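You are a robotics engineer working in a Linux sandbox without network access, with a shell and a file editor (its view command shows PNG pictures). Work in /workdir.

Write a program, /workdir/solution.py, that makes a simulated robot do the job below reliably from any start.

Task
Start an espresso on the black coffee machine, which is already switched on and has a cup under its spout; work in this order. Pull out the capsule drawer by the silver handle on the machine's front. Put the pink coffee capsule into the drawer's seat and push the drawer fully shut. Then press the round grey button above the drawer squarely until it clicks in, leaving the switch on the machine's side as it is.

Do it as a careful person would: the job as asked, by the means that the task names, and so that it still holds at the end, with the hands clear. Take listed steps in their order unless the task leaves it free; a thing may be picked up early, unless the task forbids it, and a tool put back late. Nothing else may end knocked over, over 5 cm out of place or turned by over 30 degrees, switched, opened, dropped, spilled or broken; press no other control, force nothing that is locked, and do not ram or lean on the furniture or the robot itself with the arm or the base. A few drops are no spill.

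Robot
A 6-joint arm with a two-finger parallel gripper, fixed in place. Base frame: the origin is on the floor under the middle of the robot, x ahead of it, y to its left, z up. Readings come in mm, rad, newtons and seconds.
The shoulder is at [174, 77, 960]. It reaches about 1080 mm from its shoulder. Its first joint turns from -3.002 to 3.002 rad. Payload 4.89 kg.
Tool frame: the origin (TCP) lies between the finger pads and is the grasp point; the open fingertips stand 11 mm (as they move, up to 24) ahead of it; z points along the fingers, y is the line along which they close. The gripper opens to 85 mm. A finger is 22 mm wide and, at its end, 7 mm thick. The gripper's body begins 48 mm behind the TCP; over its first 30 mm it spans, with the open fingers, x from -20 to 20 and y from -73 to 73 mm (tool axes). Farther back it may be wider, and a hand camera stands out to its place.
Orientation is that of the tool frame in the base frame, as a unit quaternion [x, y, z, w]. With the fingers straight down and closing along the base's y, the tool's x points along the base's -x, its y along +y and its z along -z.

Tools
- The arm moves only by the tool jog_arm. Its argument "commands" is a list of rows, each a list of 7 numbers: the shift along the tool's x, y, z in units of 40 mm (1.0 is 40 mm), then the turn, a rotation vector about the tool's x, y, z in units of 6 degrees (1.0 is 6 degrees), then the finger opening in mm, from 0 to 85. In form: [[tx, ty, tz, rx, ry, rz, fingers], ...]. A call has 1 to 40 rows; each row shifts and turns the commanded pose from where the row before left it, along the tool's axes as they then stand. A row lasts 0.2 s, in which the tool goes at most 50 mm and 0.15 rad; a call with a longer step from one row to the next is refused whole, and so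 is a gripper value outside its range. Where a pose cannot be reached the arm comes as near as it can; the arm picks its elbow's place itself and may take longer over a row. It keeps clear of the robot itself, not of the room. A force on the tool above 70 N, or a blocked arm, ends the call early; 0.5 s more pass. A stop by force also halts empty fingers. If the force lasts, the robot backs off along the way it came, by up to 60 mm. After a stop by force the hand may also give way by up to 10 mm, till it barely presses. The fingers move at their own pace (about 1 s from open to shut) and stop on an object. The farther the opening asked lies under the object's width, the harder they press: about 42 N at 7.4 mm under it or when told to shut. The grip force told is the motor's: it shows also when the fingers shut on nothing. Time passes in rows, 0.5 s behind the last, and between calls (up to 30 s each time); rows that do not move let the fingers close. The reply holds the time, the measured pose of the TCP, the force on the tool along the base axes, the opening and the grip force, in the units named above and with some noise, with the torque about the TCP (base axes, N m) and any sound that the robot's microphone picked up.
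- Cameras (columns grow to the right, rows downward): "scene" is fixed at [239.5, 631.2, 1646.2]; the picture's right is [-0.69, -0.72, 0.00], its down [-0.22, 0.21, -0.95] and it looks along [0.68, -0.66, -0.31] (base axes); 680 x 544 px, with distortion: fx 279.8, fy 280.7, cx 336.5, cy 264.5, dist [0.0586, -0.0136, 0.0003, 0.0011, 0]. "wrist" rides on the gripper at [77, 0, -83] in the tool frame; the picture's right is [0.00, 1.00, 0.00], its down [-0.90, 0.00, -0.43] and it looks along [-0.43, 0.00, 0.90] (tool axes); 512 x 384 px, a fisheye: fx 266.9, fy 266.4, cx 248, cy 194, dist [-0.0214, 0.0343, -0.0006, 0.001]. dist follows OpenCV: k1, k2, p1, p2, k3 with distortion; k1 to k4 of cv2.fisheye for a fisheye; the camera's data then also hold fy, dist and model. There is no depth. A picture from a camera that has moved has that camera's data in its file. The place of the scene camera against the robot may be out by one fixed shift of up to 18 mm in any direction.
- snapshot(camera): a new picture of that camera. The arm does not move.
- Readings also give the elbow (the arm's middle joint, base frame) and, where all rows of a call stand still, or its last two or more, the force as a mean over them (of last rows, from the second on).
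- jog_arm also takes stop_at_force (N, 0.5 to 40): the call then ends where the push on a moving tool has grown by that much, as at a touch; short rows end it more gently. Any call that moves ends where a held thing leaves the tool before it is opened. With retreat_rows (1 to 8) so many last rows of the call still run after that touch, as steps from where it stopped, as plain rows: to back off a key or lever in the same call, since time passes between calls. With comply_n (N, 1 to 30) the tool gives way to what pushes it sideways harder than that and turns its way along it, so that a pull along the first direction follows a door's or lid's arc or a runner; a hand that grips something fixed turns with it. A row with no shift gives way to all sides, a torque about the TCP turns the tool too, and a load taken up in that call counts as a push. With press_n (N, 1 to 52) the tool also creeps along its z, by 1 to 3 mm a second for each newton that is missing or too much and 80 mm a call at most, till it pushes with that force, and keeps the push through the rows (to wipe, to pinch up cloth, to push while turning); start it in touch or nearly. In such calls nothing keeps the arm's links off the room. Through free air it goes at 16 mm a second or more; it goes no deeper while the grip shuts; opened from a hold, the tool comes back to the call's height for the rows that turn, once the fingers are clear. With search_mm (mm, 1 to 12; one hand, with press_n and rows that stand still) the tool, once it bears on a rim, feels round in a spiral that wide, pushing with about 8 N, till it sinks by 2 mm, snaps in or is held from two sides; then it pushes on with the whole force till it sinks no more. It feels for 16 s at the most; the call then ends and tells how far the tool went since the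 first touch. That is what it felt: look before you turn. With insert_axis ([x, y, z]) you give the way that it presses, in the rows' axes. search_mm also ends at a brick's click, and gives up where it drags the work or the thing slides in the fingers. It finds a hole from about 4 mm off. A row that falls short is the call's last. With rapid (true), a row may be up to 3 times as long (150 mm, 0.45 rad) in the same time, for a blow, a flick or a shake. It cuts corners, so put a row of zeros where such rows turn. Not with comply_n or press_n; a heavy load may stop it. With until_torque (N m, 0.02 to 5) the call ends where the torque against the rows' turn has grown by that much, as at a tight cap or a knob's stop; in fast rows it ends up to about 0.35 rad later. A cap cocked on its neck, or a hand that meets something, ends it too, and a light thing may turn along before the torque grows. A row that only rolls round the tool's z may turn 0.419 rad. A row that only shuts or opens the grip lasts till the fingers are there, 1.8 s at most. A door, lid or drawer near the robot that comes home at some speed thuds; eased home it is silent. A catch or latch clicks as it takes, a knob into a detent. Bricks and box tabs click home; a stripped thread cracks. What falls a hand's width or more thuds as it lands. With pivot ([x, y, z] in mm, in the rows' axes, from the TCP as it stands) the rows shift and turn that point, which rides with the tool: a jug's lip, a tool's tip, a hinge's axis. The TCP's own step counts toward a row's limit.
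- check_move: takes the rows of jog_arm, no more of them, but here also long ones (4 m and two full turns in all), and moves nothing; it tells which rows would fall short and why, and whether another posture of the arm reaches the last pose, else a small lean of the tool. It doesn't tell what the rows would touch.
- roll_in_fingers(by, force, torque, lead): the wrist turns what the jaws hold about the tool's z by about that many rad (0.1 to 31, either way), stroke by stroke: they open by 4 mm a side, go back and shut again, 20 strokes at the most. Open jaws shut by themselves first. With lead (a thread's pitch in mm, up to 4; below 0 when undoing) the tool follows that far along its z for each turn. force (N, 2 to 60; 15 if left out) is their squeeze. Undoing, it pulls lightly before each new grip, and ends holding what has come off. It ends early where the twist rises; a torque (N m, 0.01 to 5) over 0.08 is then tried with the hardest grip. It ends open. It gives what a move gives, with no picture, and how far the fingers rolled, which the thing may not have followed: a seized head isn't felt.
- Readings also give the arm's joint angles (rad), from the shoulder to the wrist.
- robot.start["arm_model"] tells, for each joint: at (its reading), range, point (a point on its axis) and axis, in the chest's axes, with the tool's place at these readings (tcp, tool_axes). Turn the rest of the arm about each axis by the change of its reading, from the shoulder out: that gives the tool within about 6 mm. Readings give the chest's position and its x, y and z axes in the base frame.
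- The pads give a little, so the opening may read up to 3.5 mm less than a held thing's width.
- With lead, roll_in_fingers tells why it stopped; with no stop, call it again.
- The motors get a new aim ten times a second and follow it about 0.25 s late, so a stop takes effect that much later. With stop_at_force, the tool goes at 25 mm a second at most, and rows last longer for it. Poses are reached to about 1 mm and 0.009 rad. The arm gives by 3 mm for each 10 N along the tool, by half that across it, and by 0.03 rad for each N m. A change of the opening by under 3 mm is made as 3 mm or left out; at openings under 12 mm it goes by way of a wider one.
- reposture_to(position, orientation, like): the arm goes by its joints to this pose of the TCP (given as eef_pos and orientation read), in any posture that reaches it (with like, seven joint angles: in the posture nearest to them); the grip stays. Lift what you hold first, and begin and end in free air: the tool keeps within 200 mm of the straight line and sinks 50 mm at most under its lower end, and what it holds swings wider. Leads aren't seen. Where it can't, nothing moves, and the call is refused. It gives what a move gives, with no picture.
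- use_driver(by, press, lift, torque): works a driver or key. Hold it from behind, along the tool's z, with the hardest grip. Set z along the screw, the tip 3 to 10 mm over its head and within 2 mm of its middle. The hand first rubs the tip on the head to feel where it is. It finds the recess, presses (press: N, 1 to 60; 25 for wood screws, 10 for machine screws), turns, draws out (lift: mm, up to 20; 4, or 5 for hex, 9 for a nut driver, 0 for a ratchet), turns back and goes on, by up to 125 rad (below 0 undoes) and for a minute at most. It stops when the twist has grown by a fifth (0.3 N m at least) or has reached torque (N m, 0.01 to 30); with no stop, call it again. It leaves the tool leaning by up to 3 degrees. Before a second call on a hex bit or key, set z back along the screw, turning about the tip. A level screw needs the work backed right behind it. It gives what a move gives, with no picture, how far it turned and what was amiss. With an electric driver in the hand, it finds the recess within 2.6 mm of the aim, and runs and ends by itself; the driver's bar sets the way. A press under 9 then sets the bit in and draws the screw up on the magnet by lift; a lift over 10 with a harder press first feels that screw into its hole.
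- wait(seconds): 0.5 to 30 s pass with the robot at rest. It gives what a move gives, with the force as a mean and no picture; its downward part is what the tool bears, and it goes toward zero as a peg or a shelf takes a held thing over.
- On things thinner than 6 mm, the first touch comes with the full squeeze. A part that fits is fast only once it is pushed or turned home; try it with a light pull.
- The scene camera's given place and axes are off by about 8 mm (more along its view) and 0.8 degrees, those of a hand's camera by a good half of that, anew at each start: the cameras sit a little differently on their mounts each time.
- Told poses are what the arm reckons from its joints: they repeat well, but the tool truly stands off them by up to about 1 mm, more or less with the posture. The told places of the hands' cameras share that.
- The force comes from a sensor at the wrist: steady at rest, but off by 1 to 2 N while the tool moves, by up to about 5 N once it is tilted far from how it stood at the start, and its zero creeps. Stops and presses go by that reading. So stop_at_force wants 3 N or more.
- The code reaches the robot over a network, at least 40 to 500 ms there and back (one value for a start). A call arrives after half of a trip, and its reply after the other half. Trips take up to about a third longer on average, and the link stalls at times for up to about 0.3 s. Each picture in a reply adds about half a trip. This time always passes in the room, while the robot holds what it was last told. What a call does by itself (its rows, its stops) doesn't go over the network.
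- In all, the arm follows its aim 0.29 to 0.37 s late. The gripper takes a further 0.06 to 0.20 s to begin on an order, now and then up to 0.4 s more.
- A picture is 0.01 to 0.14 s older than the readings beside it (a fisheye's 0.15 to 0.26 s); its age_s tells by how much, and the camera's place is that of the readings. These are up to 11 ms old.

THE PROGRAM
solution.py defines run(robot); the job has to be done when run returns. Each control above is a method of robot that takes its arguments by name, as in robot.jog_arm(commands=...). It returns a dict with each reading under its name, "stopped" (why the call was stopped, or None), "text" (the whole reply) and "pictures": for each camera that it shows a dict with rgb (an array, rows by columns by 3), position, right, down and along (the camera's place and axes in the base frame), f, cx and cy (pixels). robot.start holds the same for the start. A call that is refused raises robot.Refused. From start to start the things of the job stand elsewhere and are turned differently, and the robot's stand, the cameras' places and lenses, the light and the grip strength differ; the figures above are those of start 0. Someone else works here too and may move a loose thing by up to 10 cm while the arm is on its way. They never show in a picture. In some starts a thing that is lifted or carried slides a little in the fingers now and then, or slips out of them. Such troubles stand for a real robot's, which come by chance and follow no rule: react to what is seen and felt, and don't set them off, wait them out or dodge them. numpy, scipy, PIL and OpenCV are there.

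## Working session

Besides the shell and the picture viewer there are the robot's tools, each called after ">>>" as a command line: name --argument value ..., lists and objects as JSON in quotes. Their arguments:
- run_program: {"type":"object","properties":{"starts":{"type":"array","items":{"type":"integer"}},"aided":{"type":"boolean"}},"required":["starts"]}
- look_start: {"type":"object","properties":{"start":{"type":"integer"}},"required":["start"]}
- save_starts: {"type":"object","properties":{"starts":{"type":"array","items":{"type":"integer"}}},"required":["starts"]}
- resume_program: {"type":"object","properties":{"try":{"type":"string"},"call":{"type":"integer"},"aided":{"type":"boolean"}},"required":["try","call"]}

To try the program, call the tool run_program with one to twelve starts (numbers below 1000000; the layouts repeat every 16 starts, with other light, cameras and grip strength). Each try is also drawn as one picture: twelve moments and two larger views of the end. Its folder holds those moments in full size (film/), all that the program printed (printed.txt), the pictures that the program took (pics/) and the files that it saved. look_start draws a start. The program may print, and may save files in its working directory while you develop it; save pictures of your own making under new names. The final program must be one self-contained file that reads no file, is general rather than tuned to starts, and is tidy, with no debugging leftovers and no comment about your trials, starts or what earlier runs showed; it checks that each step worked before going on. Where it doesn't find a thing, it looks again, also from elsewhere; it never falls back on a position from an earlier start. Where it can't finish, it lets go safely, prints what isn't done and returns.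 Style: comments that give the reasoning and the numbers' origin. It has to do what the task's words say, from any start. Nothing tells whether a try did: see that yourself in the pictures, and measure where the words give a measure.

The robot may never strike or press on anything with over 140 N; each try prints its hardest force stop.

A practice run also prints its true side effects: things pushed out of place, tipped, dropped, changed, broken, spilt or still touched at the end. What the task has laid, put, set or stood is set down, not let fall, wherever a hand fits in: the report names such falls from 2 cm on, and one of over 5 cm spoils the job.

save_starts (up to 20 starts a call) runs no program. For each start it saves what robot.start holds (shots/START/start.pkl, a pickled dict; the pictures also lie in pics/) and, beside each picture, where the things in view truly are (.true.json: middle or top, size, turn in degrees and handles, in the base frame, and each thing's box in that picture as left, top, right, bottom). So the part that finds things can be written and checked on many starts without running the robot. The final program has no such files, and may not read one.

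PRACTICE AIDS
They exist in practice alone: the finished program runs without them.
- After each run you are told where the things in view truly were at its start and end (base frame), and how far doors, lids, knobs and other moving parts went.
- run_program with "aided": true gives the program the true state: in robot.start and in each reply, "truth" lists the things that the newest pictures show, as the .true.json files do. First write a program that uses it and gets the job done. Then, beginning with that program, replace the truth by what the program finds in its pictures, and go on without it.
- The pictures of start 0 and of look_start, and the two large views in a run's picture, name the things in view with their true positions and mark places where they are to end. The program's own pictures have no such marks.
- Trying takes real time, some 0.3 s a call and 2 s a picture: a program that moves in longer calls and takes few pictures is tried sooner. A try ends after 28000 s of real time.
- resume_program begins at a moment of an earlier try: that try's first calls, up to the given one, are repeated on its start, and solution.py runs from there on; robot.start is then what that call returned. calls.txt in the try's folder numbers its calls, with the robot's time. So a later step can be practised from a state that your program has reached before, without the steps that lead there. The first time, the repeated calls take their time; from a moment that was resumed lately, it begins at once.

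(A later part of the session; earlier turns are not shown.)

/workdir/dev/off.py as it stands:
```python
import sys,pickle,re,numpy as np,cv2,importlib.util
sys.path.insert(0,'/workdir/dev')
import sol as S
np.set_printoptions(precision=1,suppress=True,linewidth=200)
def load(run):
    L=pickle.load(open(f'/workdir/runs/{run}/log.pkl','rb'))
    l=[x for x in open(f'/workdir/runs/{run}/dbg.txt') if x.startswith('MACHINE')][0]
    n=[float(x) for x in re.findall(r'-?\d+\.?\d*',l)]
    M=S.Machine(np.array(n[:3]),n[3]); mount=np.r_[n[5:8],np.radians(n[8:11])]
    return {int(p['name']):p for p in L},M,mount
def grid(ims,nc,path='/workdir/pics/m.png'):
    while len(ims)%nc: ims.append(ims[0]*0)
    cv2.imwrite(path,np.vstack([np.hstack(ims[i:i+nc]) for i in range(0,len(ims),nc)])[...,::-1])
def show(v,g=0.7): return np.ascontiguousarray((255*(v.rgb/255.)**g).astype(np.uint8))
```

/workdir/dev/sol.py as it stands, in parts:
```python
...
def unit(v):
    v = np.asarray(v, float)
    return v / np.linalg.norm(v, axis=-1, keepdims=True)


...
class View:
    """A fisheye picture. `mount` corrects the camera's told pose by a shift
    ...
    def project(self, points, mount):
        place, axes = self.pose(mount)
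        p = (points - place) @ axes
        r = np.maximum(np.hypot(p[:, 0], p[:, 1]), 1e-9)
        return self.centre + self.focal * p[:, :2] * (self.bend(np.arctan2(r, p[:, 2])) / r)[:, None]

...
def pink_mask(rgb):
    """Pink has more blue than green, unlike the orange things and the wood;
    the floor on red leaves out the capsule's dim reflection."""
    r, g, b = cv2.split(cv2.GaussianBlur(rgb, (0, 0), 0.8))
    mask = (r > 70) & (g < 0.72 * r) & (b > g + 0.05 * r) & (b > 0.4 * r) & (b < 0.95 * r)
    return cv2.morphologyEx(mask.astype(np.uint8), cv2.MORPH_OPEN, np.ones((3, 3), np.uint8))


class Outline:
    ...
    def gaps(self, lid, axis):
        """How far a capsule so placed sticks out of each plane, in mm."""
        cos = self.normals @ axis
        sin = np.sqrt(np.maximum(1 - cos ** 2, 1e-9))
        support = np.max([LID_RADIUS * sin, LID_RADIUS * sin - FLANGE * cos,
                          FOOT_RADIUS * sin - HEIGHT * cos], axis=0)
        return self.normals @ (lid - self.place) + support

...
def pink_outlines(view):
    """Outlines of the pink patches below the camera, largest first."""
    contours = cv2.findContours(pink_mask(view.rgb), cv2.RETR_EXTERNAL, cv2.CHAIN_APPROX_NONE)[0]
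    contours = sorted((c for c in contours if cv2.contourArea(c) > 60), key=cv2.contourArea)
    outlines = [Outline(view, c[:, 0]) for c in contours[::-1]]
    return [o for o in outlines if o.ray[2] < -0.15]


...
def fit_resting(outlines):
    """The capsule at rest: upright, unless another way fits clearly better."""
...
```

```bash
cd /workdir/dev && cat >> off.py <<'E'
def model_pts(c):
    a=c.axis; u=S.unit(np.cross(a,[.3,.5,.1])); w=np.cross(a,u); t=np.linspace(0,2*np.pi,40)[:,None]
    ring=np.cos(t)*u+np.sin(t)*w
    return np.r_[c.lid+S.LID_RADIUS*ring,c.lid-S.HEIGHT*a+S.FOOT_RADIUS*ring]
def crop(v,c,half=60,sc=3,g=0.7):
    P=v.project(model_pts(c),v.mount); m=P.mean(0)
    im=cv2.resize(cv2.getRectSubPix(show(v,g),(2*half,2*half),tuple(m)),None,fx=sc,fy=sc,interpolation=cv2.INTER_CUBIC)
    f=lambda p:tuple(int(round(a)) for a in (p-m+half)*sc-0.5)
    for p in P: cv2.circle(im,f(p),1,(0,255,255),-1)
    for k in cv2.findContours(S.pink_mask(v.rgb),cv2.RETR_EXTERNAL,cv2.CHAIN_APPROX_NONE)[0]:
        for p in k[:,0]: cv2.circle(im,f(p),0,(0,255,0),-1)
    return im
def pairs(D):
    n=[k for k in D if D[k]['where'].startswith('close_in')]
    return list(zip(n[::2],n[1::2]))
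E
cat > t1.py <<'E'
from off import *
ims=[]
for run,i in (('017_start37',0),('017_start38',4),('017_start43',2)):
    D,M,m=load(run); a,b=pairs(D)[i]
    V=[S.View(D[k],m) for k in (a,b)]
    c=S.fit_resting([S.pink_outlines(v)[0] for v in V]); print(c)
    st=[k for k in D if k>b and D[k]['where'].startswith('still')][:2]
    for k in st:
        v=S.View(D[k],m); V.append(v); o=S.pink_outlines(v)
        if o: g=o[0].gaps(c.lid,c.axis); print(k,g.min(),g.mean())
    ims+=[crop(v,c,45,4) for v in V[:2]]+[crop(v,c,60,3) for v in V[2:]]
grid(ims,4)
E
python3 t1.py
```

```text
Capsule(lid=array([ 726.3, -418.6, 1058.3]), axis=array([0., 0., 1.]), misfit=np.float64(1.0332044919816057))
43 -2.0377920195987507 -0.8271977981472047
45 -2.2499386244839386 -0.4449904068930654
Capsule(lid=array([ 776. , -450.8, 1047. ]), axis=array([0.9, 0.2, 0.3]), misfit=np.float64(0.9088722873467919))
135 -1.444621668018108 -0.49973244989710863
137 -1.49667949782787 -0.21047412281594471
Capsule(lid=array([ 801.5, -513.4, 1045.6]), axis=array([1. , 0.1, 0.3]), misfit=np.float64(0.9936478527986251))
91 -0.8904486042579833 -0.09932995580286579
97 -0.628865791256846 3.47005808668748
```

View /workdir/pics/m.png

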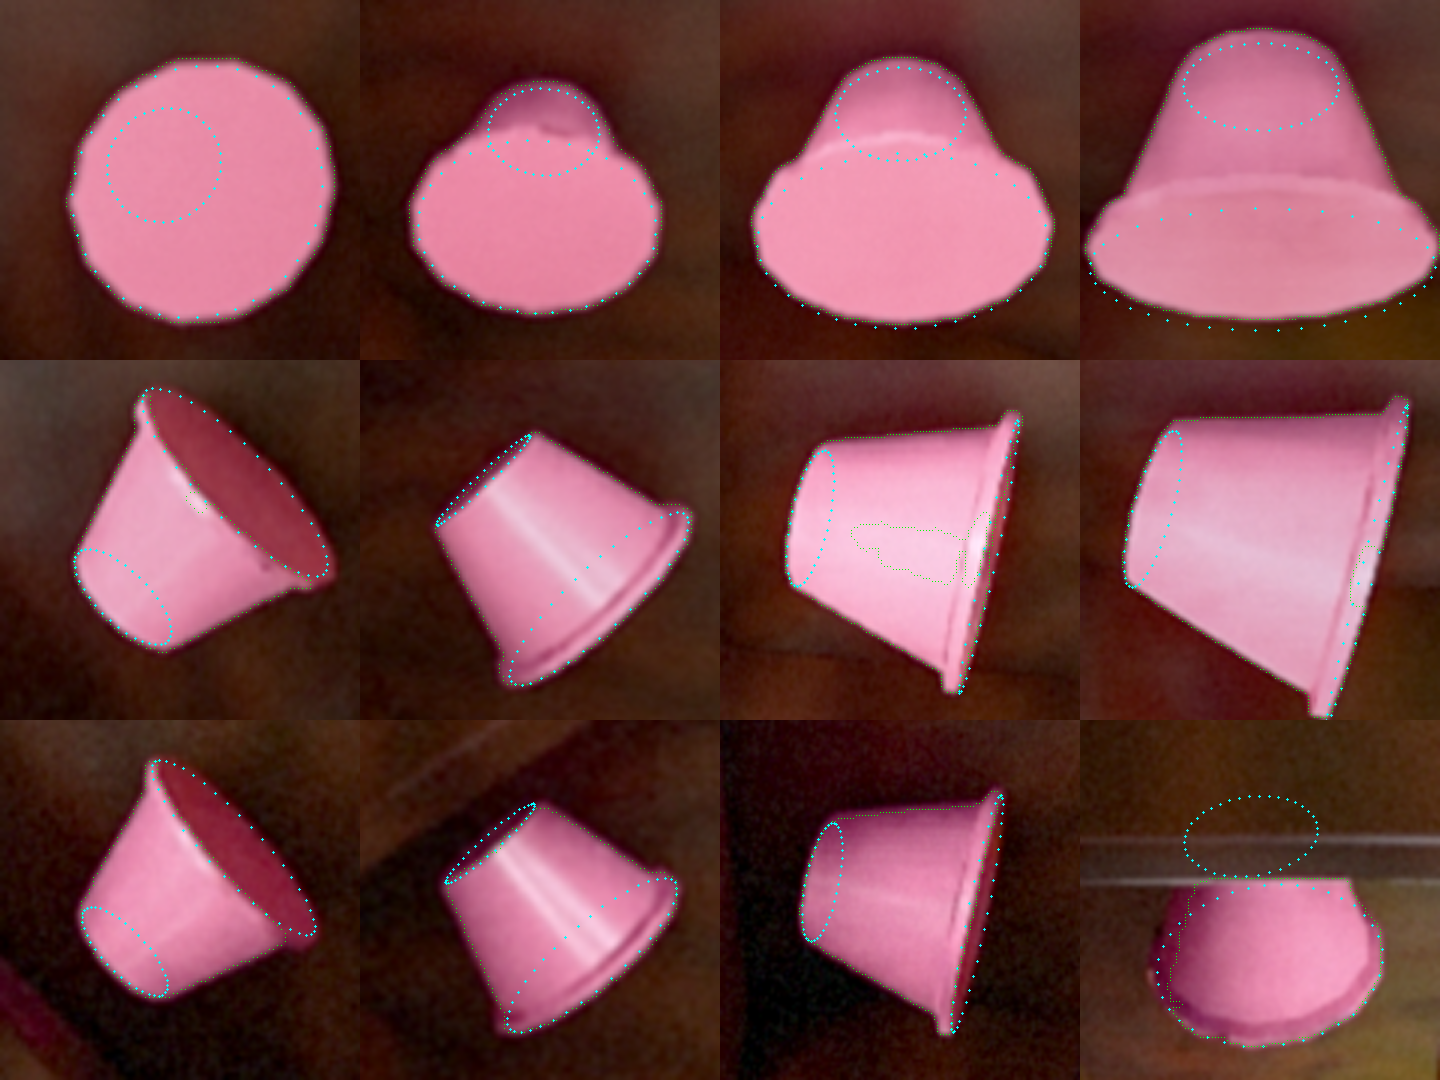

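```bash
cd /workdir && wc -l dev/sol.py && sed -n 1,420p dev/sol.py
```

```text
870 dev/sol.py
"""Start an espresso: open the capsule drawer, seat the pink capsule, shut the
drawer and press the brew button.

Everything is found with the wrist camera, as the scene camera may be hidden.
Lengths are in mm, forces in N, angles in degrees unless stated.
"""
from collections import namedtuple
from itertools import product

import cv2
import numpy as np
from scipy.optimize import least_squares
from scipy.spatial.transform import Rotation as Rot

UP = np.array([0.0, 0.0, 1.0])

# The machine's own dimensions, measured on it. Machine frame: origin in the
# middle of the button's face, x into the machine, y to the left, z up.
BUTTON_SPOT = np.array([2.1, 0.0, 0.0])    # middle of the button's outline
LAMP_SPOT = np.array([8.4, -60.0, -1.0])   # green ready lamp
BUTTON_RADIUS = 11.0
MIDDLE = -20.0                             # y of the machine's middle plane
HANDLE = np.array([-7.0, MIDDLE, -60.0])   # middle of the 10 mm bar, drawer shut
SEAT = np.array([71.0, MIDDLE, -80.0])     # floor of the 80 x 80 seat, drawer shut
TRAVEL = 110.0                             # the drawer's full stroke
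WARM_UP_S = 13.0                           # the lamp lights when the water is hot

# The capsule is a cup that stands on its narrow foot, with a flanged lid.
LID_RADIUS, FOOT_RADIUS, HEIGHT, FLANGE = 22.8, 11.8, 31.0, 2.0
LYING_TILT = 75.0                          # its axis when on its side, from the taper

TIP = 24.0                                 # shut fingertips, ahead of the TCP
BASE_AXIS = np.array([60.0, 0.0, 0.0])     # the arm's first joint

Capsule = namedtuple("Capsule", "lid axis misfit")
Grasp = namedtuple("Grasp", "heading lean place width")


class GiveUp(Exception):
    """The job cannot be carried on safely."""


def unit(v):
    v = np.asarray(v, float)
    return v / np.linalg.norm(v, axis=-1, keepdims=True)


def level(heading):
    """Level unit vector with that heading."""
    return np.array([np.cos(np.radians(heading)), np.sin(np.radians(heading)), 0.0])


def bearing(v):
    return np.degrees(np.arctan2(v[1], v[0]))


def wrapped(angle):
    return (angle + 180) % 360 - 180


def attitude(heading, lean, roll=0.0):
    """Tool axes with the fingers `lean` off straight down toward `heading`.

    At roll 0 they close sideways and the camera is on the robot's side; at
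    roll 90 they close in the upright plane and the camera is on the left.
    """
    return Rot.from_euler("ZYZ", [heading, 180.0 - lean, roll], degrees=True).as_matrix()


# ---------------------------------------------------------------- pictures

class View:
    """A fisheye picture. `mount` corrects the camera's told pose by a shift
    (mm) and a rotation vector (rad), both in the camera's axes."""

    def __init__(self, picture, mount):
        self.rgb = np.asarray(picture["rgb"], np.float32)
        self.told_place = np.array(picture["position"], float)
        self.told_axes = np.column_stack([picture[k] for k in ("right", "down", "along")])
        self.focal = np.array([picture["f"], picture["fy"]])
        self.centre = np.array([picture["cx"], picture["cy"]])
        self.poly = np.r_[np.array(picture["dist"])[3::-1], 1.0]
        self.mount = mount
        self.place, self.axes = self.pose(mount)

    def pose(self, mount):
        return (self.told_place + self.told_axes @ mount[:3],
                self.told_axes @ Rot.from_rotvec(mount[3:]).as_matrix())

    def bend(self, angle):
        return angle * np.polyval(self.poly, angle ** 2)

    def project(self, points, mount):
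        place, axes = self.pose(mount)
        p = (points - place) @ axes
        r = np.maximum(np.hypot(p[:, 0], p[:, 1]), 1e-9)
        return self.centre + self.focal * p[:, :2] * (self.bend(np.arctan2(r, p[:, 2])) / r)[:, None]

    def rays(self, pixels):
        q = (np.atleast_2d(pixels) - self.centre) / self.focal
        r = np.maximum(np.hypot(q[:, 0], q[:, 1]), 1e-9)
        table = np.linspace(0.0, 1.5, 600)
        angle = np.interp(r, self.bend(table), table)
        return np.c_[q * (np.sin(angle) / r)[:, None], np.cos(angle)] @ self.axes.T


def round_spots(rgb):
    """Bright round spots on a dark ground, with centres to a fraction of a pixel.

    The red channel is used, since the lamp's green halo is dark in it. Several
    thresholds are tried, so that the exposure does not matter.
    """
    red = cv2.GaussianBlur(rgb[..., 0], (0, 0), 0.6)
    turn = np.linspace(0, 2 * np.pi, 16, endpoint=False)
    ring = np.c_[np.cos(turn), np.sin(turn)]

    def colours(pixels):
        pixels = pixels.astype(np.float32)
        return cv2.remap(rgb, pixels[None, :, 0], pixels[None, :, 1], cv2.INTER_LINEAR)[0]

    spots = []
    for threshold in (45, 70, 95, 120, 150, 185):
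        _, _, stats, centres = cv2.connectedComponentsWithStats((red > threshold).astype(np.uint8))
        for (_, _, w, h, area), centre in zip(stats[1:], centres[1:]):
            # An ellipse fills 79 % of its box.
            if not (7 < area < 3000 and area > 0.62 * w * h and max(w, h) < 1.7 * min(w, h)):
                continue
            if any(np.hypot(*(centre - s["pixel"])) < s["radius"] for s in spots):
                continue
            half = np.array([w, h]) / 2
            inside = np.median(colours(centre + 0.4 * half * ring), axis=0)
            around = colours(centre + (1.25 * half + 1.5) * ring)
            ground, glare = np.percentile(around[:, 0], [50, 85])
            if inside[0] < 60 or ground > 0.55 * inside[0] or glare > 0.7 * inside[0]:
                continue
            # The outline is taken at half the contrast, in a patch enlarged 4 times.
            k, centre = int(1.3 * half.max() + 3), np.round(centre)
            patch = cv2.resize(cv2.getRectSubPix(red, (2 * k + 1, 2 * k + 1), tuple(centre)),
                               None, fx=4, fy=4)
            _, labels, fine, middles = cv2.connectedComponentsWithStats(
                (patch > (inside[0] + ground) / 2).astype(np.uint8))
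            i = labels[4 * k + 2, 4 * k + 2]
            if i == 0 or fine[i, 2:4].max() >= len(patch) - 2:
                continue
            green = (around[:, 1] - around[:, 0]) / (around[:, 1] + around[:, 0] + 20)
            spots.append({"pixel": centre - k + (middles[i] + 0.5) / 4 - 0.5,
                          "radius": np.sqrt(fine[i, 4] / np.pi) / 4,
                          "colour": inside, "halo": np.percentile(green, 15)})
    return spots


def button_and_lamp(view):
    """Pixels of the grey button and of the lamp on its right, and the button's
    range by its size; None if the pair is not in the picture."""
    spots = round_spots(view.rgb)
    lamps = [s for s in spots if s["halo"] > 0.15 and s["colour"][1] > 140]
    greys = [s for s in spots if s["halo"] < 0.12 and np.ptp(s["colour"]) < 0.3 * s["colour"].max()]
    for lamp in sorted(lamps, key=lambda s: -s["halo"]):
        for button in greys:
            pixels = np.array([button["pixel"], lamp["pixel"]])
            to_button, to_lamp = view.rays(pixels)
            leftward = unit(to_button - to_lamp) @ unit(np.cross(UP, to_button + to_lamp))
            # Seen squarely they are 5.5 button radii apart and the button is twice as wide.
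            apart = np.hypot(*(pixels[0] - pixels[1])) / button["radius"]
            if 3 < apart < 7.5 and 1.3 < button["radius"] / lamp["radius"] < 3.5 and leftward > 0.85:
                return pixels, BUTTON_RADIUS * view.focal[0] / button["radius"]
    return None


def pink_mask(rgb):
    """Pink has more blue than green, unlike the orange things and the wood;
    the floor on red leaves out the capsule's dim reflection."""
    r, g, b = cv2.split(cv2.GaussianBlur(rgb, (0, 0), 0.8))
    mask = (r > 70) & (g < 0.72 * r) & (b > g + 0.05 * r) & (b > 0.4 * r) & (b < 0.95 * r)
    return cv2.morphologyEx(mask.astype(np.uint8), cv2.MORPH_OPEN, np.ones((3, 3), np.uint8))


class Outline:
    """A patch's convex outline, as 36 planes through the camera that touch it."""

    def __init__(self, view, pixels):
        rays = view.rays(pixels)
        self.place, self.focal, self.ray = view.place, view.focal[0], unit(rays.mean(axis=0))
        across = unit(np.cross(self.ray, view.axes[:, 1]))
        turn = np.linspace(0, 2 * np.pi, 36, endpoint=False)
        out = np.outer(np.cos(turn), across) + np.outer(np.sin(turn), np.cross(self.ray, across))
        reach = ((rays / (rays @ self.ray)[:, None]) @ out.T).max(axis=0)
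        self.normals = unit(out - reach[:, None] * self.ray)
        # From any side the capsule's outline has a mean radius of about 21 mm.
        self.rough = self.place + self.ray * 21.0 / reach.mean()

    def gaps(self, lid, axis):
        """How far a capsule so placed sticks out of each plane, in mm."""
        cos = self.normals @ axis
        sin = np.sqrt(np.maximum(1 - cos ** 2, 1e-9))
        support = np.max([LID_RADIUS * sin, LID_RADIUS * sin - FLANGE * cos,
                          FOOT_RADIUS * sin - HEIGHT * cos], axis=0)
        return self.normals @ (lid - self.place) + support

    def errors(self, lid, axis):
        """The gaps in softened pixels; blur widens the patch by 0.8 pixels."""
        gap = self.gaps(lid, axis) / np.linalg.norm(lid - self.place) * self.focal + 0.8
        # Shaded or hidden parts go missing from the patch, so sticking out costs little.
        return np.where(gap > 0, np.sqrt(np.log1p(gap ** 2)), -np.sqrt(2 * np.hypot(1, gap) - 2))


def pink_outlines(view):
    """Outlines of the pink patches below the camera, largest first."""
    contours = cv2.findContours(pink_mask(view.rgb), cv2.RETR_EXTERNAL, cv2.CHAIN_APPROX_NONE)[0]
    contours = sorted((c for c in contours if cv2.contourArea(c) > 60), key=cv2.contourArea)
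    outlines = [Outline(view, c[:, 0]) for c in contours[::-1]]
    return [o for o in outlines if o.ray[2] < -0.15]


def fit_pose(outlines, axis_of, guess=()):
    """Fit the capsule to outlines; `axis_of` makes its axis from free angles."""
    def errors(x):
        return np.concatenate([o.errors(x[:3], axis_of(*x[3:])) for o in outlines])

    lid = outlines[-1].rough + axis_of(*guess) * HEIGHT / 3
    fit = least_squares(errors, np.r_[lid, guess], max_nfev=60)
    return Capsule(fit.x[:3], axis_of(*fit.x[3:]), np.sqrt(np.mean(fit.fun ** 2)))


def fit_resting(outlines):
    """The capsule at rest: upright, unless another way fits clearly better."""
    upright = fit_pose(outlines, lambda: UP)
    if upright.misfit < 0.6:
        return upright
    tilt = np.radians(LYING_TILT)
    others = [fit_pose(outlines, lambda h: level(h) * np.sin(tilt) + UP * np.cos(tilt), [heading])
              for heading in range(0, 360, 60)] + [fit_pose(outlines, lambda: -UP)]
    best = min(others, key=lambda c: c.misfit)
    return best if best.misfit < 0.65 * upright.misfit else upright


class FreeSpace:
    """A point is free if some view looks through it onto the bare dark wood."""

    def __init__(self, views):
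        self.views = [(view, self.bare(view)) for view in views]

    @staticmethod
    def bare(view):
        r, g, _ = cv2.split(cv2.GaussianBlur(view.rgb, (0, 0), 1.0))
        # The other things are bright, or in the shade at least less red than the wood.
        things = ((r > 125) | ((g > 0.8 * r) & (g > 55))).astype(np.uint8)
        things[cv2.dilate(pink_mask(view.rgb), np.ones((7, 7), np.uint8)) > 0] = 0
        things = cv2.morphologyEx(things, cv2.MORPH_CLOSE, np.ones((11, 11), np.uint8))    # black print
        # The open gripper, also black, fills the picture's lower part but for a window.
        rows, columns = np.indices(things.shape)
        u, v = (columns - view.centre[0]) / view.focal[0], (rows - view.centre[1]) / view.focal[1]
        hidden = ((v > 0.11) & (np.abs(u) > 0.27)) | (v > 0.5) | (np.hypot(u, v) > 1.0)
        return (things == 0) & ~hidden

    def contains(self, points):
        free = np.zeros(len(points), bool)
        for view, bare in self.views:
            columns, rows = np.round(view.project(points, view.mount)).astype(int).T
            inside = (rows >= 0) & (rows < bare.shape[0]) & (columns >= 0) & (columns < bare.shape[1])
            free[inside] |= bare[rows[inside], columns[inside]]
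        return free


# ---------------------------------------------------------------- the arm

class Hand:
    """Straight moves of the tool, its fingers and its camera."""

    def __init__(self, robot):
        self.robot, self.reading = robot, robot.start
        self.opening = 85.0
        self.mount = np.zeros(6)

    @property
    def place(self):
        return np.array(self.reading["eef_pos"], float)

    @property
    def axes(self):
        return Rot.from_quat(self.reading["orientation"]).as_matrix()

    @property
    def width(self):
        return self.reading["gripper_width"]

    def heard(self, sound):
        return any(line.startswith("heard") and sound in line
                   for line in self.reading["text"].splitlines())

    def rows(self, place, axes, step, turn_step=7.5):
        """Equal rows along the straight way; a row's units are 40 mm and 6 degrees."""
        shift, now = place - self.place, self.axes
        turn = Rot.from_matrix(now.T @ axes).as_rotvec(degrees=True)
        count = int(max(np.linalg.norm(shift) / step, np.linalg.norm(turn) / turn_step)) + 1
        rows = []
        for _ in range(count):
            rows.append(np.r_[now.T @ shift / count / 40, turn / count / 6, self.opening].tolist())
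            now = now @ Rot.from_rotvec(turn / count, degrees=True).as_matrix()
        return rows

    def still(self, count):
        return [[0.0] * 6 + [float(self.opening)]] * count

    def jog(self, rows, **options):
        """Run the rows; False if something stopped them."""
        for i in range(0, len(rows), 40):
            self.reading = self.robot.jog_arm(commands=rows[i:i + 40], **options)
            if self.reading["stopped"]:
                return False
        return True

    def move(self, place, axes=None, step=35.0, **options):
        """Go straight at `step` mm a row; two still rows let the arm catch up."""
        axes = self.axes if axes is None else axes
        return self.jog(self.rows(place, axes, step) + self.still(2), **options)

    def go(self, place, axes=None, step=35.0):
        """A move through free air that has to arrive."""
        for _ in range(3):
            self.move(place, axes, step)
            if np.linalg.norm(self.place - place) < 2.0:
                return
            if np.linalg.norm(self.reading["ft_force"]) > 20:
                break
        raise GiveUp("the arm could not get where it had to go")

    def reaches(self, place, axes):
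        rows = self.rows(place, axes, 200.0, 45.0)
        return "would fall short" not in self.robot.check_move(commands=rows)["text"]

    def fingers(self, opening):
        """The first row lasts till the fingers are there; the grip settles in the next two."""
        self.opening = float(opening)
        self.jog(self.still(3))

    def look(self):
        return View(self.robot.snapshot(camera="wrist")["pictures"]["wrist"], self.mount)


# ---------------------------------------------------------------- the machine

class Machine:
    """The machine's frame, fitted to all sightings of its button and lamp."""

    def __init__(self, origin, yaw):
        self.origin, self.yaw, self.sightings = origin, yaw, []

    @property
    def axes(self):
        return np.column_stack([level(self.yaw), level(self.yaw + 90), UP])

    @property
    def inward(self):
        return level(self.yaw)

    def at(self, point):
        return self.origin + self.axes @ np.asarray(point, float)

    def local(self, place):
        return (place - self.origin) @ self.axes

    def facing(self, turn, lean, roll=0.0):
        return attitude(self.yaw + turn, lean, roll)

    def sight(self, hand):
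        """Take a picture and refit the frame together with the camera's mount.

        The mount is off by some 4 mm and 0.007 rad; views with the hand rolled
        and leaning different ways tell that from the machine's place.
        """
        view = hand.look()
        found = button_and_lamp(view)
        if found is None:
            return False
        sightings = self.sightings + [(view, found[0])]

        def errors(x):
            spots = x[:3] + Rot.from_euler("z", x[3], degrees=True).apply([BUTTON_SPOT, LAMP_SPOT])
            misses = [(v.project(spots, x[4:]) - pixels).ravel() for v, pixels in sightings]
            return np.r_[np.concatenate(misses) / 0.4, x[4:7] / 4.0, x[7:] / 0.007]

        fit = least_squares(errors, np.r_[self.origin, self.yaw, hand.mount], loss="soft_l1",
                            f_scale=2.0, x_scale=[1.0] * 7 + [0.005] * 3)
        if np.abs(fit.fun[:-6]).max() * 0.4 > 3.0:    # 3 pixels off: not the same two spots
            return False
        self.origin, self.yaw, hand.mount = fit.x[:3], fit.x[3], fit.x[4:]
        self.sightings = sightings
        return True


def spot_machine(hand):
    """Sweep the camera round the robot until the machine shows in two views."""
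    shoulder = hand.reading["chest position"][2]
    # The hand first swings to the front on an arc: cutting the corner would
    # fold the elbow back into the robot's body.
    offset = hand.place - BASE_AXIS
    for turn in np.arange(20, abs(bearing(offset)), 20) * -np.sign(bearing(offset)):
        hand.move(BASE_AXIS + Rot.from_euler("z", turn, degrees=True).apply(offset))
    for heading, lean in ((0, 50), (45, 50), (-40, 50), (-20, 35), (20, 35), (70, 50), (20, 65), (-20, 65)):
        # The hand stays near the robot and about as high as it starts, above the furniture.
        station = BASE_AXIS + 400 * level(heading) + (shoulder + 380) * UP
        if not hand.reaches(station, attitude(heading, lean)):
            continue
        hand.go(station, attitude(heading, lean))
        hand.reading = hand.robot.wait(seconds=max(0.5, WARM_UP_S - hand.reading["time_s"]))
        view = hand.look()
        found = button_and_lamp(view)
        if found is None:
            continue
        pixels, distance = found
        ray = view.rays(pixels[0])[0]
        machine = Machine(view.place + distance * ray, bearing(ray))
        machine.sightings.append((view, pixels))
        # A second view from 100 mm aside gives the range, and which way the front faces.
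        nearer = np.sign(bearing(ray) - heading) or 1.0
        for side in (nearer, -nearer):
            place = station + 100 * side * level(heading + 90)
            hand.go(place, attitude((heading + bearing(machine.origin - place)) / 2, lean))
            if machine.sight(hand):
```

```bash
cd /workdir && sed -n 420,800p dev/sol.py
```

```text
            if machine.sight(hand):
                return machine
    raise GiveUp("the coffee machine was not found")


def measure_machine(hand, machine):
    """Close views from the right, from above and from the left, good to 1 mm.

    The camera keeps above the button, as the glossy front glares from below.
    Each round is a little higher, in case glare spoils a view all the same.
    """
    hand.go(machine.at([-200, MIDDLE, 110]), machine.facing(0, 45))
    machine.sight(hand)
    views = (([-75, -10, 30], (0, 60, -90)), ([-75, -30, 30], (-25, 55, -45)),
             ([-65, -20, 45], (0, 25, 0)), ([-75, -50, 25], (0, 60, 90)),
             ([-80, 0, 0], (-20, 85, 90)))
    for rise in (0, 25, 45):
        seen = 0
        for point, angles in views:
            hand.go(machine.at(point) + rise * UP, machine.facing(*angles))
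            seen += machine.sight(hand)
        if seen >= 4 or len(machine.sightings) >= 9:
            return
        hand.go(machine.at([-120, MIDDLE, 70]), machine.facing(0, 50))
    raise GiveUp("the machine's front could not be measured")


def travel(hand, machine, place, axes, step=35.0):
    """Go between the machine's front and the places beside it, round its head.

    The corner points keep the gripper (73 mm to each side) clear of the head
    (65 mm to each side) and a held capsule above the open drawer's wall.
    """
    def side(p):
        y = machine.local(p)[1] - MIDDLE
        return 0 if abs(y) < 150 else np.sign(y)

    sides = side(hand.place), side(place)
    if sides[0] != sides[1]:
        for s in filter(None, sides):
            if not hand.move(machine.at([-39, MIDDLE + 160 * s, 5]), axes, step):
                return False
    return hand.move(place, axes, step)


# ---------------------------------------------------------------- the drawer

def take_handle(hand, machine, out):
    """Grip the bar from the front with the drawer `out` mm open.

    Returns the TCP's place for the shut drawer. Pointing 15 degrees down keeps
    the wrist off the robot; 7 mm short, the tips keep off the drawer's front.
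    """
    axes = machine.facing(0, 75, 90)
    home = machine.at(HANDLE) - 7 * axes[:, 2]
    grasp = home - out * machine.inward
    hand.opening = 36.0
    hand.go(grasp - 45 * axes[:, 2], axes)
    if not hand.move(grasp, axes, step=6, stop_at_force=6):
        raise GiveUp("something is in the way of the drawer's handle")
    hand.fingers(0)
    if not 6 < hand.width < 14:
        raise GiveUp("the drawer's handle was not where it should be")
    hand.jog(hand.still(4), comply_n=3)    # centres the fingers on the bar
    return home


def leave_handle(hand):
    hand.fingers(36)
    hand.go(hand.place - 45 * hand.axes[:, 2])


def slide_drawer(hand, machine, home, goal):
    """Slide the held drawer to its end stop at `goal`; returns how far out it is."""
    def out():
        return (home - hand.place) @ machine.inward

    way = machine.inward * np.sign(out() - goal)
    # Most of the way the hand gives sideways, so that it follows the runners.
    hand.move(hand.place + way * (abs(goal - out()) - 6), step=7, comply_n=4)
    # The rest is eased home at 2.5 mm/s. A stiff drawer may take up to 40 N.
    for force in (10, 25, 40):
        free = hand.move(hand.place + way * (abs(goal - out()) + 14), step=0.5, stop_at_force=force)
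        if hand.width < 6 or (not free and abs(goal - out()) < 2.5):
            break
    return out()


def open_drawer(hand, machine):
    out = 0.0
    for _ in range(3):
        home = take_handle(hand, machine, out)
        out = min(slide_drawer(hand, machine, home, TRAVEL), TRAVEL)
        held = hand.width > 6
        leave_handle(hand)
        if held and out > TRAVEL - 4:
            # Up and away from the handle while the hand rolls back.
            hand.opening = 85.0
            hand.go(machine.at([-170, MIDDLE, 40]), machine.facing(0, 45, 45))
            return
    raise GiveUp("the drawer did not come fully out")


def shut_drawer(hand, machine):
    hand.go(machine.at([-170, MIDDLE, 40]), machine.facing(0, 45, 45))
    out = TRAVEL
    for _ in range(2):
        home = take_handle(hand, machine, out)
        out = max(slide_drawer(hand, machine, home, 0.0), 0.0)
        leave_handle(hand)
        if out < 2.5:
            return
    raise GiveUp("the drawer did not shut fully")


# ---------------------------------------------------------------- the capsule

OPENING = 62.0    # 8 mm of play on each side of the lid
SQUEEZE = 7.0     # asking that much under its width gives a moderate grip of about 20 N
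TIP_ROOM = 28.0   # TCP over the ground: the leaning tips' corners hang 24 mm under it
LIFT = 90.0       # TCP over the ground when carrying: the capsule clears a rim of 40 mm
SWING = 60.0      # how far off straight out the hand can point beside the machine


def upright(capsule):
    return capsule.axis[2] > 0.8


def lying(capsule):
    return abs(capsule.axis[2]) <= 0.8


def footing(capsule):
    """The point under the capsule's middle, level with its lowest point."""
    cos, sin = capsule.axis[2], np.hypot(*capsule.axis[:2])
    middle = capsule.lid - HEIGHT / 2 * capsule.axis
    depth = max(LID_RADIUS * sin - HEIGHT / 2 * cos, FOOT_RADIUS * sin + HEIGHT / 2 * cos)
    return middle - depth * UP


def open_seat(machine):
    return machine.at(SEAT - [TRAVEL, 0, 0])


def nearest_outline(view, place, within):
    """The pink outline whose direction passes within so many mm of that place."""
    for outline in pink_outlines(view):
        sized = 0.6 < np.linalg.norm(outline.rough - view.place) / np.linalg.norm(place - view.place) < 2.2
        if sized and np.linalg.norm(np.cross(outline.ray, place - view.place)) < within:
            return outline
    return None


def spot_capsule(hand, machine):
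    """Roughly where the pink capsule rests, looked for in front of and beside the machine."""
    hand.opening = 85.0
    for point, turn, lean in (([-100, MIDDLE, 40], 0, 20), ([-80, -260, 20], -15, 25),
                              ([-20, -300, 20], -20, 30), ([-160, -150, 40], -15, 10),
                              ([-100, 180, 40], 15, 25), ([-200, MIDDLE, 0], 0, 30)):
        travel(hand, machine, machine.at(point), machine.facing(turn, lean))
        for outline in pink_outlines(hand.look()):
            capsule = fit_resting([outline])
            if capsule.misfit < 1.3 and np.linalg.norm(capsule.lid - machine.origin) < 700:
                return footing(capsule)
    raise GiveUp("the pink capsule was not found")


def viewpoints(hand, machine, spot):
    """Two poses from which to measure a capsule that rests about at that spot."""
    seat = open_seat(machine)
    if np.linalg.norm(spot - seat) < 70:    # steeply, to see over the drawer's walls
        return [(seat + machine.axes @ [-5, y, 100], machine.facing(0, 15)) for y in (-25, 25)]
    # One view is from above, with the hand rolled, and one from behind. At 140 mm
    # the fingertips clear things as tall as the sugar boxes (100 mm).
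    heading, poses = bearing(spot - BASE_AXIS), []
    for roll, back, aside in ((90, 0, -40), (0, 30, 10)):
        choices = ((spot + 140 * UP - (back + more) * level(heading) + aside * level(heading + 90),
                    attitude(heading, lean, roll)) for more in (0, 40, 80) for lean in (25, 35))
        poses.append(next((pose for pose in choices if hand.reaches(*pose)), None))
    return [] if None in poses else poses


def close_in(hand, machine, spot):
    """Measure the capsule from near by; follows it if it has been moved.

    Returns the capsule and the free space around it, or None.
    """
    hand.opening = 85.0
    for _ in range(4):
        views = []
        for place, axes in viewpoints(hand, machine, spot):
            travel(hand, machine, place, axes)
            views.append(hand.look())
        outlines = [o for o in (nearest_outline(v, spot + HEIGHT / 2 * UP, 130) for v in views) if o]
        if not outlines:
            return None
        if len(outlines) == 2:
            capsule = fit_resting(outlines)
            if capsule.misfit < 1.2 and np.linalg.norm(footing(capsule) - spot) < 40:
                return capsule, FreeSpace(views)
        spot = footing(fit_resting(outlines[-1:]))
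    return None


def gripper_points(opening):
    """Points on the outside of the fingers, the body and the camera, with 3 mm to spare."""
    half = opening / 2
    pads = [[x, half + y, z] for x in (-14, 0, 14) for y in (2, 10) for z in (20, 10, 0, -12)]
    rest = [[x, y, z] for x in (-22, 0, 22) for y, z in ((half + 22, -28), (45, -46), (75, -46))]
    points = np.array(pads + rest + [[65, 20, -78], [98, 20, -78]])
    return np.r_[points, points * [1, -1, 1]]


def clears_machine(machine, points):
    """Whether these points keep 10 mm off the machine's head, which is 130 mm wide."""
    x, y, _ = machine.local(points).T
    return not np.any((x > -10) & (np.abs(y - MIDDLE) < 75))


def spun_heading(capsule, heading, outward):
    """Where, off `outward`, a hand that grips at that heading has to swing to
    so that the lying capsule's lid faces the robot."""
    return wrapped(heading - outward) + wrapped(outward - bearing(-capsule.axis))


def grasps(machine, capsule, free):
    """The ways to grip the capsule, best first.

    Good ones keep off the things around it. The arm is near the end of its
    reach here, so all of them lean away from the robot, the less the better.
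    """
    outward, middle = bearing(capsule.lid - BASE_AXIS), capsule.lid - HEIGHT / 2 * capsule.axis
    ground, flange = footing(capsule)[2], 2 * LID_RADIUS
    # Each way: heading, the point that the fingers aim at, the capsule's width there, merit.
    aim, width = (capsule.lid, flange) if upright(capsule) else (middle, HEIGHT)
    ways = [(machine.yaw + turn, aim, width, 0.0) for turn in range(-180, 180, 15)]
    if lying(capsule):
        # Grips across the flange or end to end are better, and the less spin they leave the better.
        behind = bearing(-capsule.axis)
        for turn, aim, width in ((0, capsule.lid, flange), (180, capsule.lid, flange),
                                 (90, middle, HEIGHT), (-90, middle, HEIGHT)):
            left = max(abs(spun_heading(capsule, behind + turn, outward)) - SWING, 0)
            ways.append((behind + turn, aim, width, 8 + 6 * (turn == 0) - left / 15))
    ranked = []
    for (heading, aim, width, merit), lean in product(ways, (25, 32, 40)):
        axes, off = attitude(heading, lean), abs(wrapped(heading - outward))
        place = aim - axes[:, 2] * max(2.0, (ground + TIP_ROOM - aim[2]) / -axes[2, 2])
        points = place + gripper_points(OPENING) @ axes.T
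        blocked = np.sum(~free.contains(points))
        if off < 76 and blocked < 16 and clears_machine(machine, points):
            ranked.append((merit - 2 * blocked - off / 15 - lean / 2, Grasp(heading, lean, place, width)))
    return [grasp for _, grasp in sorted(ranked, key=lambda r: -r[0])]


def still_there(hand, capsule):
    """Whether the pink patch lies where the capsule was measured. The hand's
    shadow may take part of the patch away, but cannot add to it."""
    outline = nearest_outline(hand.look(), capsule.lid - HEIGHT / 2 * capsule.axis, 30)
    if outline is None:
        return False
    gaps = outline.gaps(capsule.lid, capsule.axis)
    return gaps.min() > -6 and gaps.mean() < 8


def holding(hand):
    return hand.opening + 1.5 < hand.width < 2 * LID_RADIUS + 5 and hand.reading["grip_force"] > 3


def pick(hand, machine, capsule, free):
    """Grip the capsule and lift it. Returns the grasp, or None if it has to be looked at again."""
    choices = grasps(machine, capsule, free)
    hand.opening = OPENING
    while choices:
        grasp = choices.pop(0)
        axes, above = attitude(grasp.heading, grasp.lean), np.r_[grasp.place[:2], footing(capsule)[2] + LIFT]
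        if not hand.reaches(above, axes):
            continue
        hand.move(above + 30 * UP, axes)
        # Someone may move it at any time: look again just before the tips
        # reach it, and once more before they close.
        hand.go(above - 20 * UP, axes, step=12)
        there = still_there(hand, capsule)
        if there:
            hand.move(grasp.place, axes, step=5, stop_at_force=4)
            if hand.place[2] > grasp.place[2] + 5:
                # A finger has met something, such as the shelf's dark rim. That runs
                # square to the machine, so the grips that are square to it come next.
                hand.move(np.r_[hand.place[:2], above[2] + 30], step=12)
                choices = sorted((g for g in choices if g.heading != grasp.heading),
                                 key=lambda g: abs(wrapped(4 * (g.heading - machine.yaw))) > 1)
                continue
            there = still_there(hand, capsule)
        if there:
            hand.fingers(grasp.width - SQUEEZE)
            grasp = grasp._replace(place=hand.place)
            if holding(hand):
                hand.move(above, step=10)
            if holding(hand):
                return grasp
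            hand.fingers(OPENING)
        hand.move(above + 30 * UP, step=12)
        return None
    raise GiveUp("the fingers find no room beside the capsule")


def in_hand(capsule, place, axes):
    """The capsule in the frame of a tool at that pose."""
    return Capsule((capsule.lid - place) @ axes, capsule.axis @ axes, capsule.misfit)


def set_down(hand, held, spot, axes, opening=OPENING):
    """Lower the held capsule onto that spot until it is felt to rest, let go and rise."""
    place = spot - footing(Capsule(axes @ held.lid, axes @ held.axis, held.misfit))
    if hand.move(place + 8 * UP, axes, step=5, stop_at_force=4):
        hand.move(place - 8 * UP, axes, step=1, stop_at_force=3)
    hand.fingers(opening)
    hand.move(np.r_[hand.place[:2], spot[2] + LIFT], step=8)


def turn_over(hand, machine, capsule, grasp, home):
    """Set a fallen capsule down at `home`, one step nearer to upright.

    The hand can only lean away from the robot here. So a capsule on its lid is
    laid on its side; one on its side is swung round till its lid faces the
    robot; and that one stands up when the hand rolls over and leans on a little.
    """
    held = in_hand(capsule, grasp.place, attitude(grasp.heading, grasp.lean))
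    outward, above = bearing(home - BASE_AXIS), home + LIFT * UP
    if not lying(capsule):
        heading, lean, roll = outward + 40, 50, 180
    elif grasp.width > HEIGHT and capsule.axis @ level(grasp.heading) < 0:
        heading, lean, roll = outward + 15, LYING_TILT - grasp.lean, 180
    else:
        wanted, lean, roll = spun_heading(capsule, grasp.heading, outward), grasp.lean, 0
        headings = (outward + np.clip(wanted, -most, most) for most in (SWING, 45, 30))
        heading = next((h for h in headings if hand.reaches(above, attitude(h, lean))), outward)
    # The roll goes by way of 90 degrees, as the wrist can turn over only that way round.
    before, halfway = attitude(heading, grasp.lean), attitude(heading, grasp.lean, roll / 2)
    axes = attitude(heading, lean, roll)
    travel(hand, machine, above, before, step=20)
    if roll and holding(hand):
        hand.move(above, halfway)
        hand.move(above, axes)
    if holding(hand):
        set_down(hand, held, home, axes)
    if roll:
        hand.move(hand.place + 20 * UP, halfway)
        hand.move(hand.place, before)


def set_in_seat(hand, machine, capsule, grasp, home):
    """Carry the upright capsule over and stand it in the seat; False if it slips out."""
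    held = in_hand(capsule, grasp.place, attitude(grasp.heading, grasp.lean))
    seat, axes = open_seat(machine), machine.facing(0, grasp.lean)
    # The drawer's wall is 40 mm high; the capsule's foot passes 14 mm above it.
    above = seat + (40 + 14 + HEIGHT) * UP
    travel(hand, machine, above, axes, step=20)
    if not holding(hand):
        return False
    if np.linalg.norm(hand.place - above) > 5:
        travel(hand, machine, home + LIFT * UP, axes, step=20)
        set_down(hand, held, home, axes)
        raise GiveUp("the way to the drawer is blocked")
    # It may have slid in the fingers, or swung about the line along which they close.
    outline = nearest_outline(hand.look(), hand.place, 45)
    if outline is not None:
        seen = fit_pose([outline], lambda swing: Rot.from_rotvec(
            axes[:, 1] * swing, degrees=True).apply(UP), [0.0])
        if seen.misfit < 1.5:
            held = in_hand(seen, hand.place, axes)
            swing = np.degrees(np.arcsin(seen.axis @ machine.inward))
            if abs(swing) > 10:    # less is within the fit's error, and it rights itself
                axes = machine.facing(0, np.clip(grasp.lean + swing, 10, 42))
                hand.move(above, axes)
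    set_down(hand, held, seat, axes, opening=55)    # the fingers' backs keep 5 mm from the walls
    return True


def seated(machine, capsule):
    """Whether it stands on the seat's floor; the walls leave it 17 mm of play."""
    x, y, z = (footing(capsule) - open_seat(machine)) @ machine.axes
```

```bash
cd /workdir && sed -n 800,1300p dev/sol.py
```

```text
    x, y, z = (footing(capsule) - open_seat(machine)) @ machine.axes
    return upright(capsule) and max(abs(x), abs(y)) < 22 and abs(z) < 6


def load_capsule(hand, machine):
    """Each round looks afresh, as the capsule may be moved or slip at any time."""
    home = spot = None
    for _ in range(14):
        found = close_in(hand, machine, spot_capsule(hand, machine) if spot is None else spot)
        spot = None
        if found is None:
            continue
        capsule, free = found
        if seated(machine, capsule):
            return
        if home is None:
            home = footing(capsule)    # where it first stood there is room to set it down
        grasp = pick(hand, machine, capsule, free)
        if grasp is None:
            spot = footing(capsule)
        elif not upright(capsule):
            turn_over(hand, machine, capsule, grasp, home)
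            spot = home
        elif set_in_seat(hand, machine, capsule, grasp, home):
            spot = open_seat(machine)
    raise GiveUp("the capsule could not be put into the seat")


# ---------------------------------------------------------------- the button

def press_button(hand, machine):
    """One square push with the shut fingertips, growing until the button clicks."""
    axes = machine.facing(0, 90, 90)
    hand.opening = 0.0
    hand.go(machine.at([-TIP - 40, 0, 0]), axes)
    hand.go(machine.at([-TIP - 4, 0, 0]), axes, step=10)
    zero = -np.dot(hand.reading["ft_force"], machine.inward)    # the tilted sensor is off by up to 5 N
    clicked = False
    for force in (15, 28, 43):    # a button takes 2 to 40 N
        hand.jog(hand.still(10), press_n=float(np.clip(force + zero, 5, 52)))
        clicked = hand.heard("click")
        if clicked:
            break
    hand.move(machine.at([-TIP - 30, 0, 0]), axes, step=8)
    hand.move(machine.at([-150, 0, 20]), axes)
    if not clicked:
        raise GiveUp("the button did not click")


def withdraw(hand):
    """Let go of a held handle and back off along the fingers."""
    if hand.opening == 0 and hand.width > 3:
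        hand.fingers(36)
    hand.move(hand.place - 50 * hand.axes[:, 2], step=10, stop_at_force=15)


def run(robot):
    hand = Hand(robot)
    steps = [("pull out the drawer", open_drawer), ("put the capsule in its seat", load_capsule),
             ("shut the drawer", shut_drawer), ("press the button", press_button)]
    try:
        machine = spot_machine(hand)
        measure_machine(hand, machine)
        while steps:
            steps[0][1](hand, machine)
            steps.pop(0)
    except (GiveUp, robot.Refused) as reason:
        withdraw(hand)
        print(f"Stopped: {reason}. Not done: {', '.join(name for name, _ in steps)}.")
    else:
        print("Done: the capsule is in, the drawer is shut and the button has clicked.")
```

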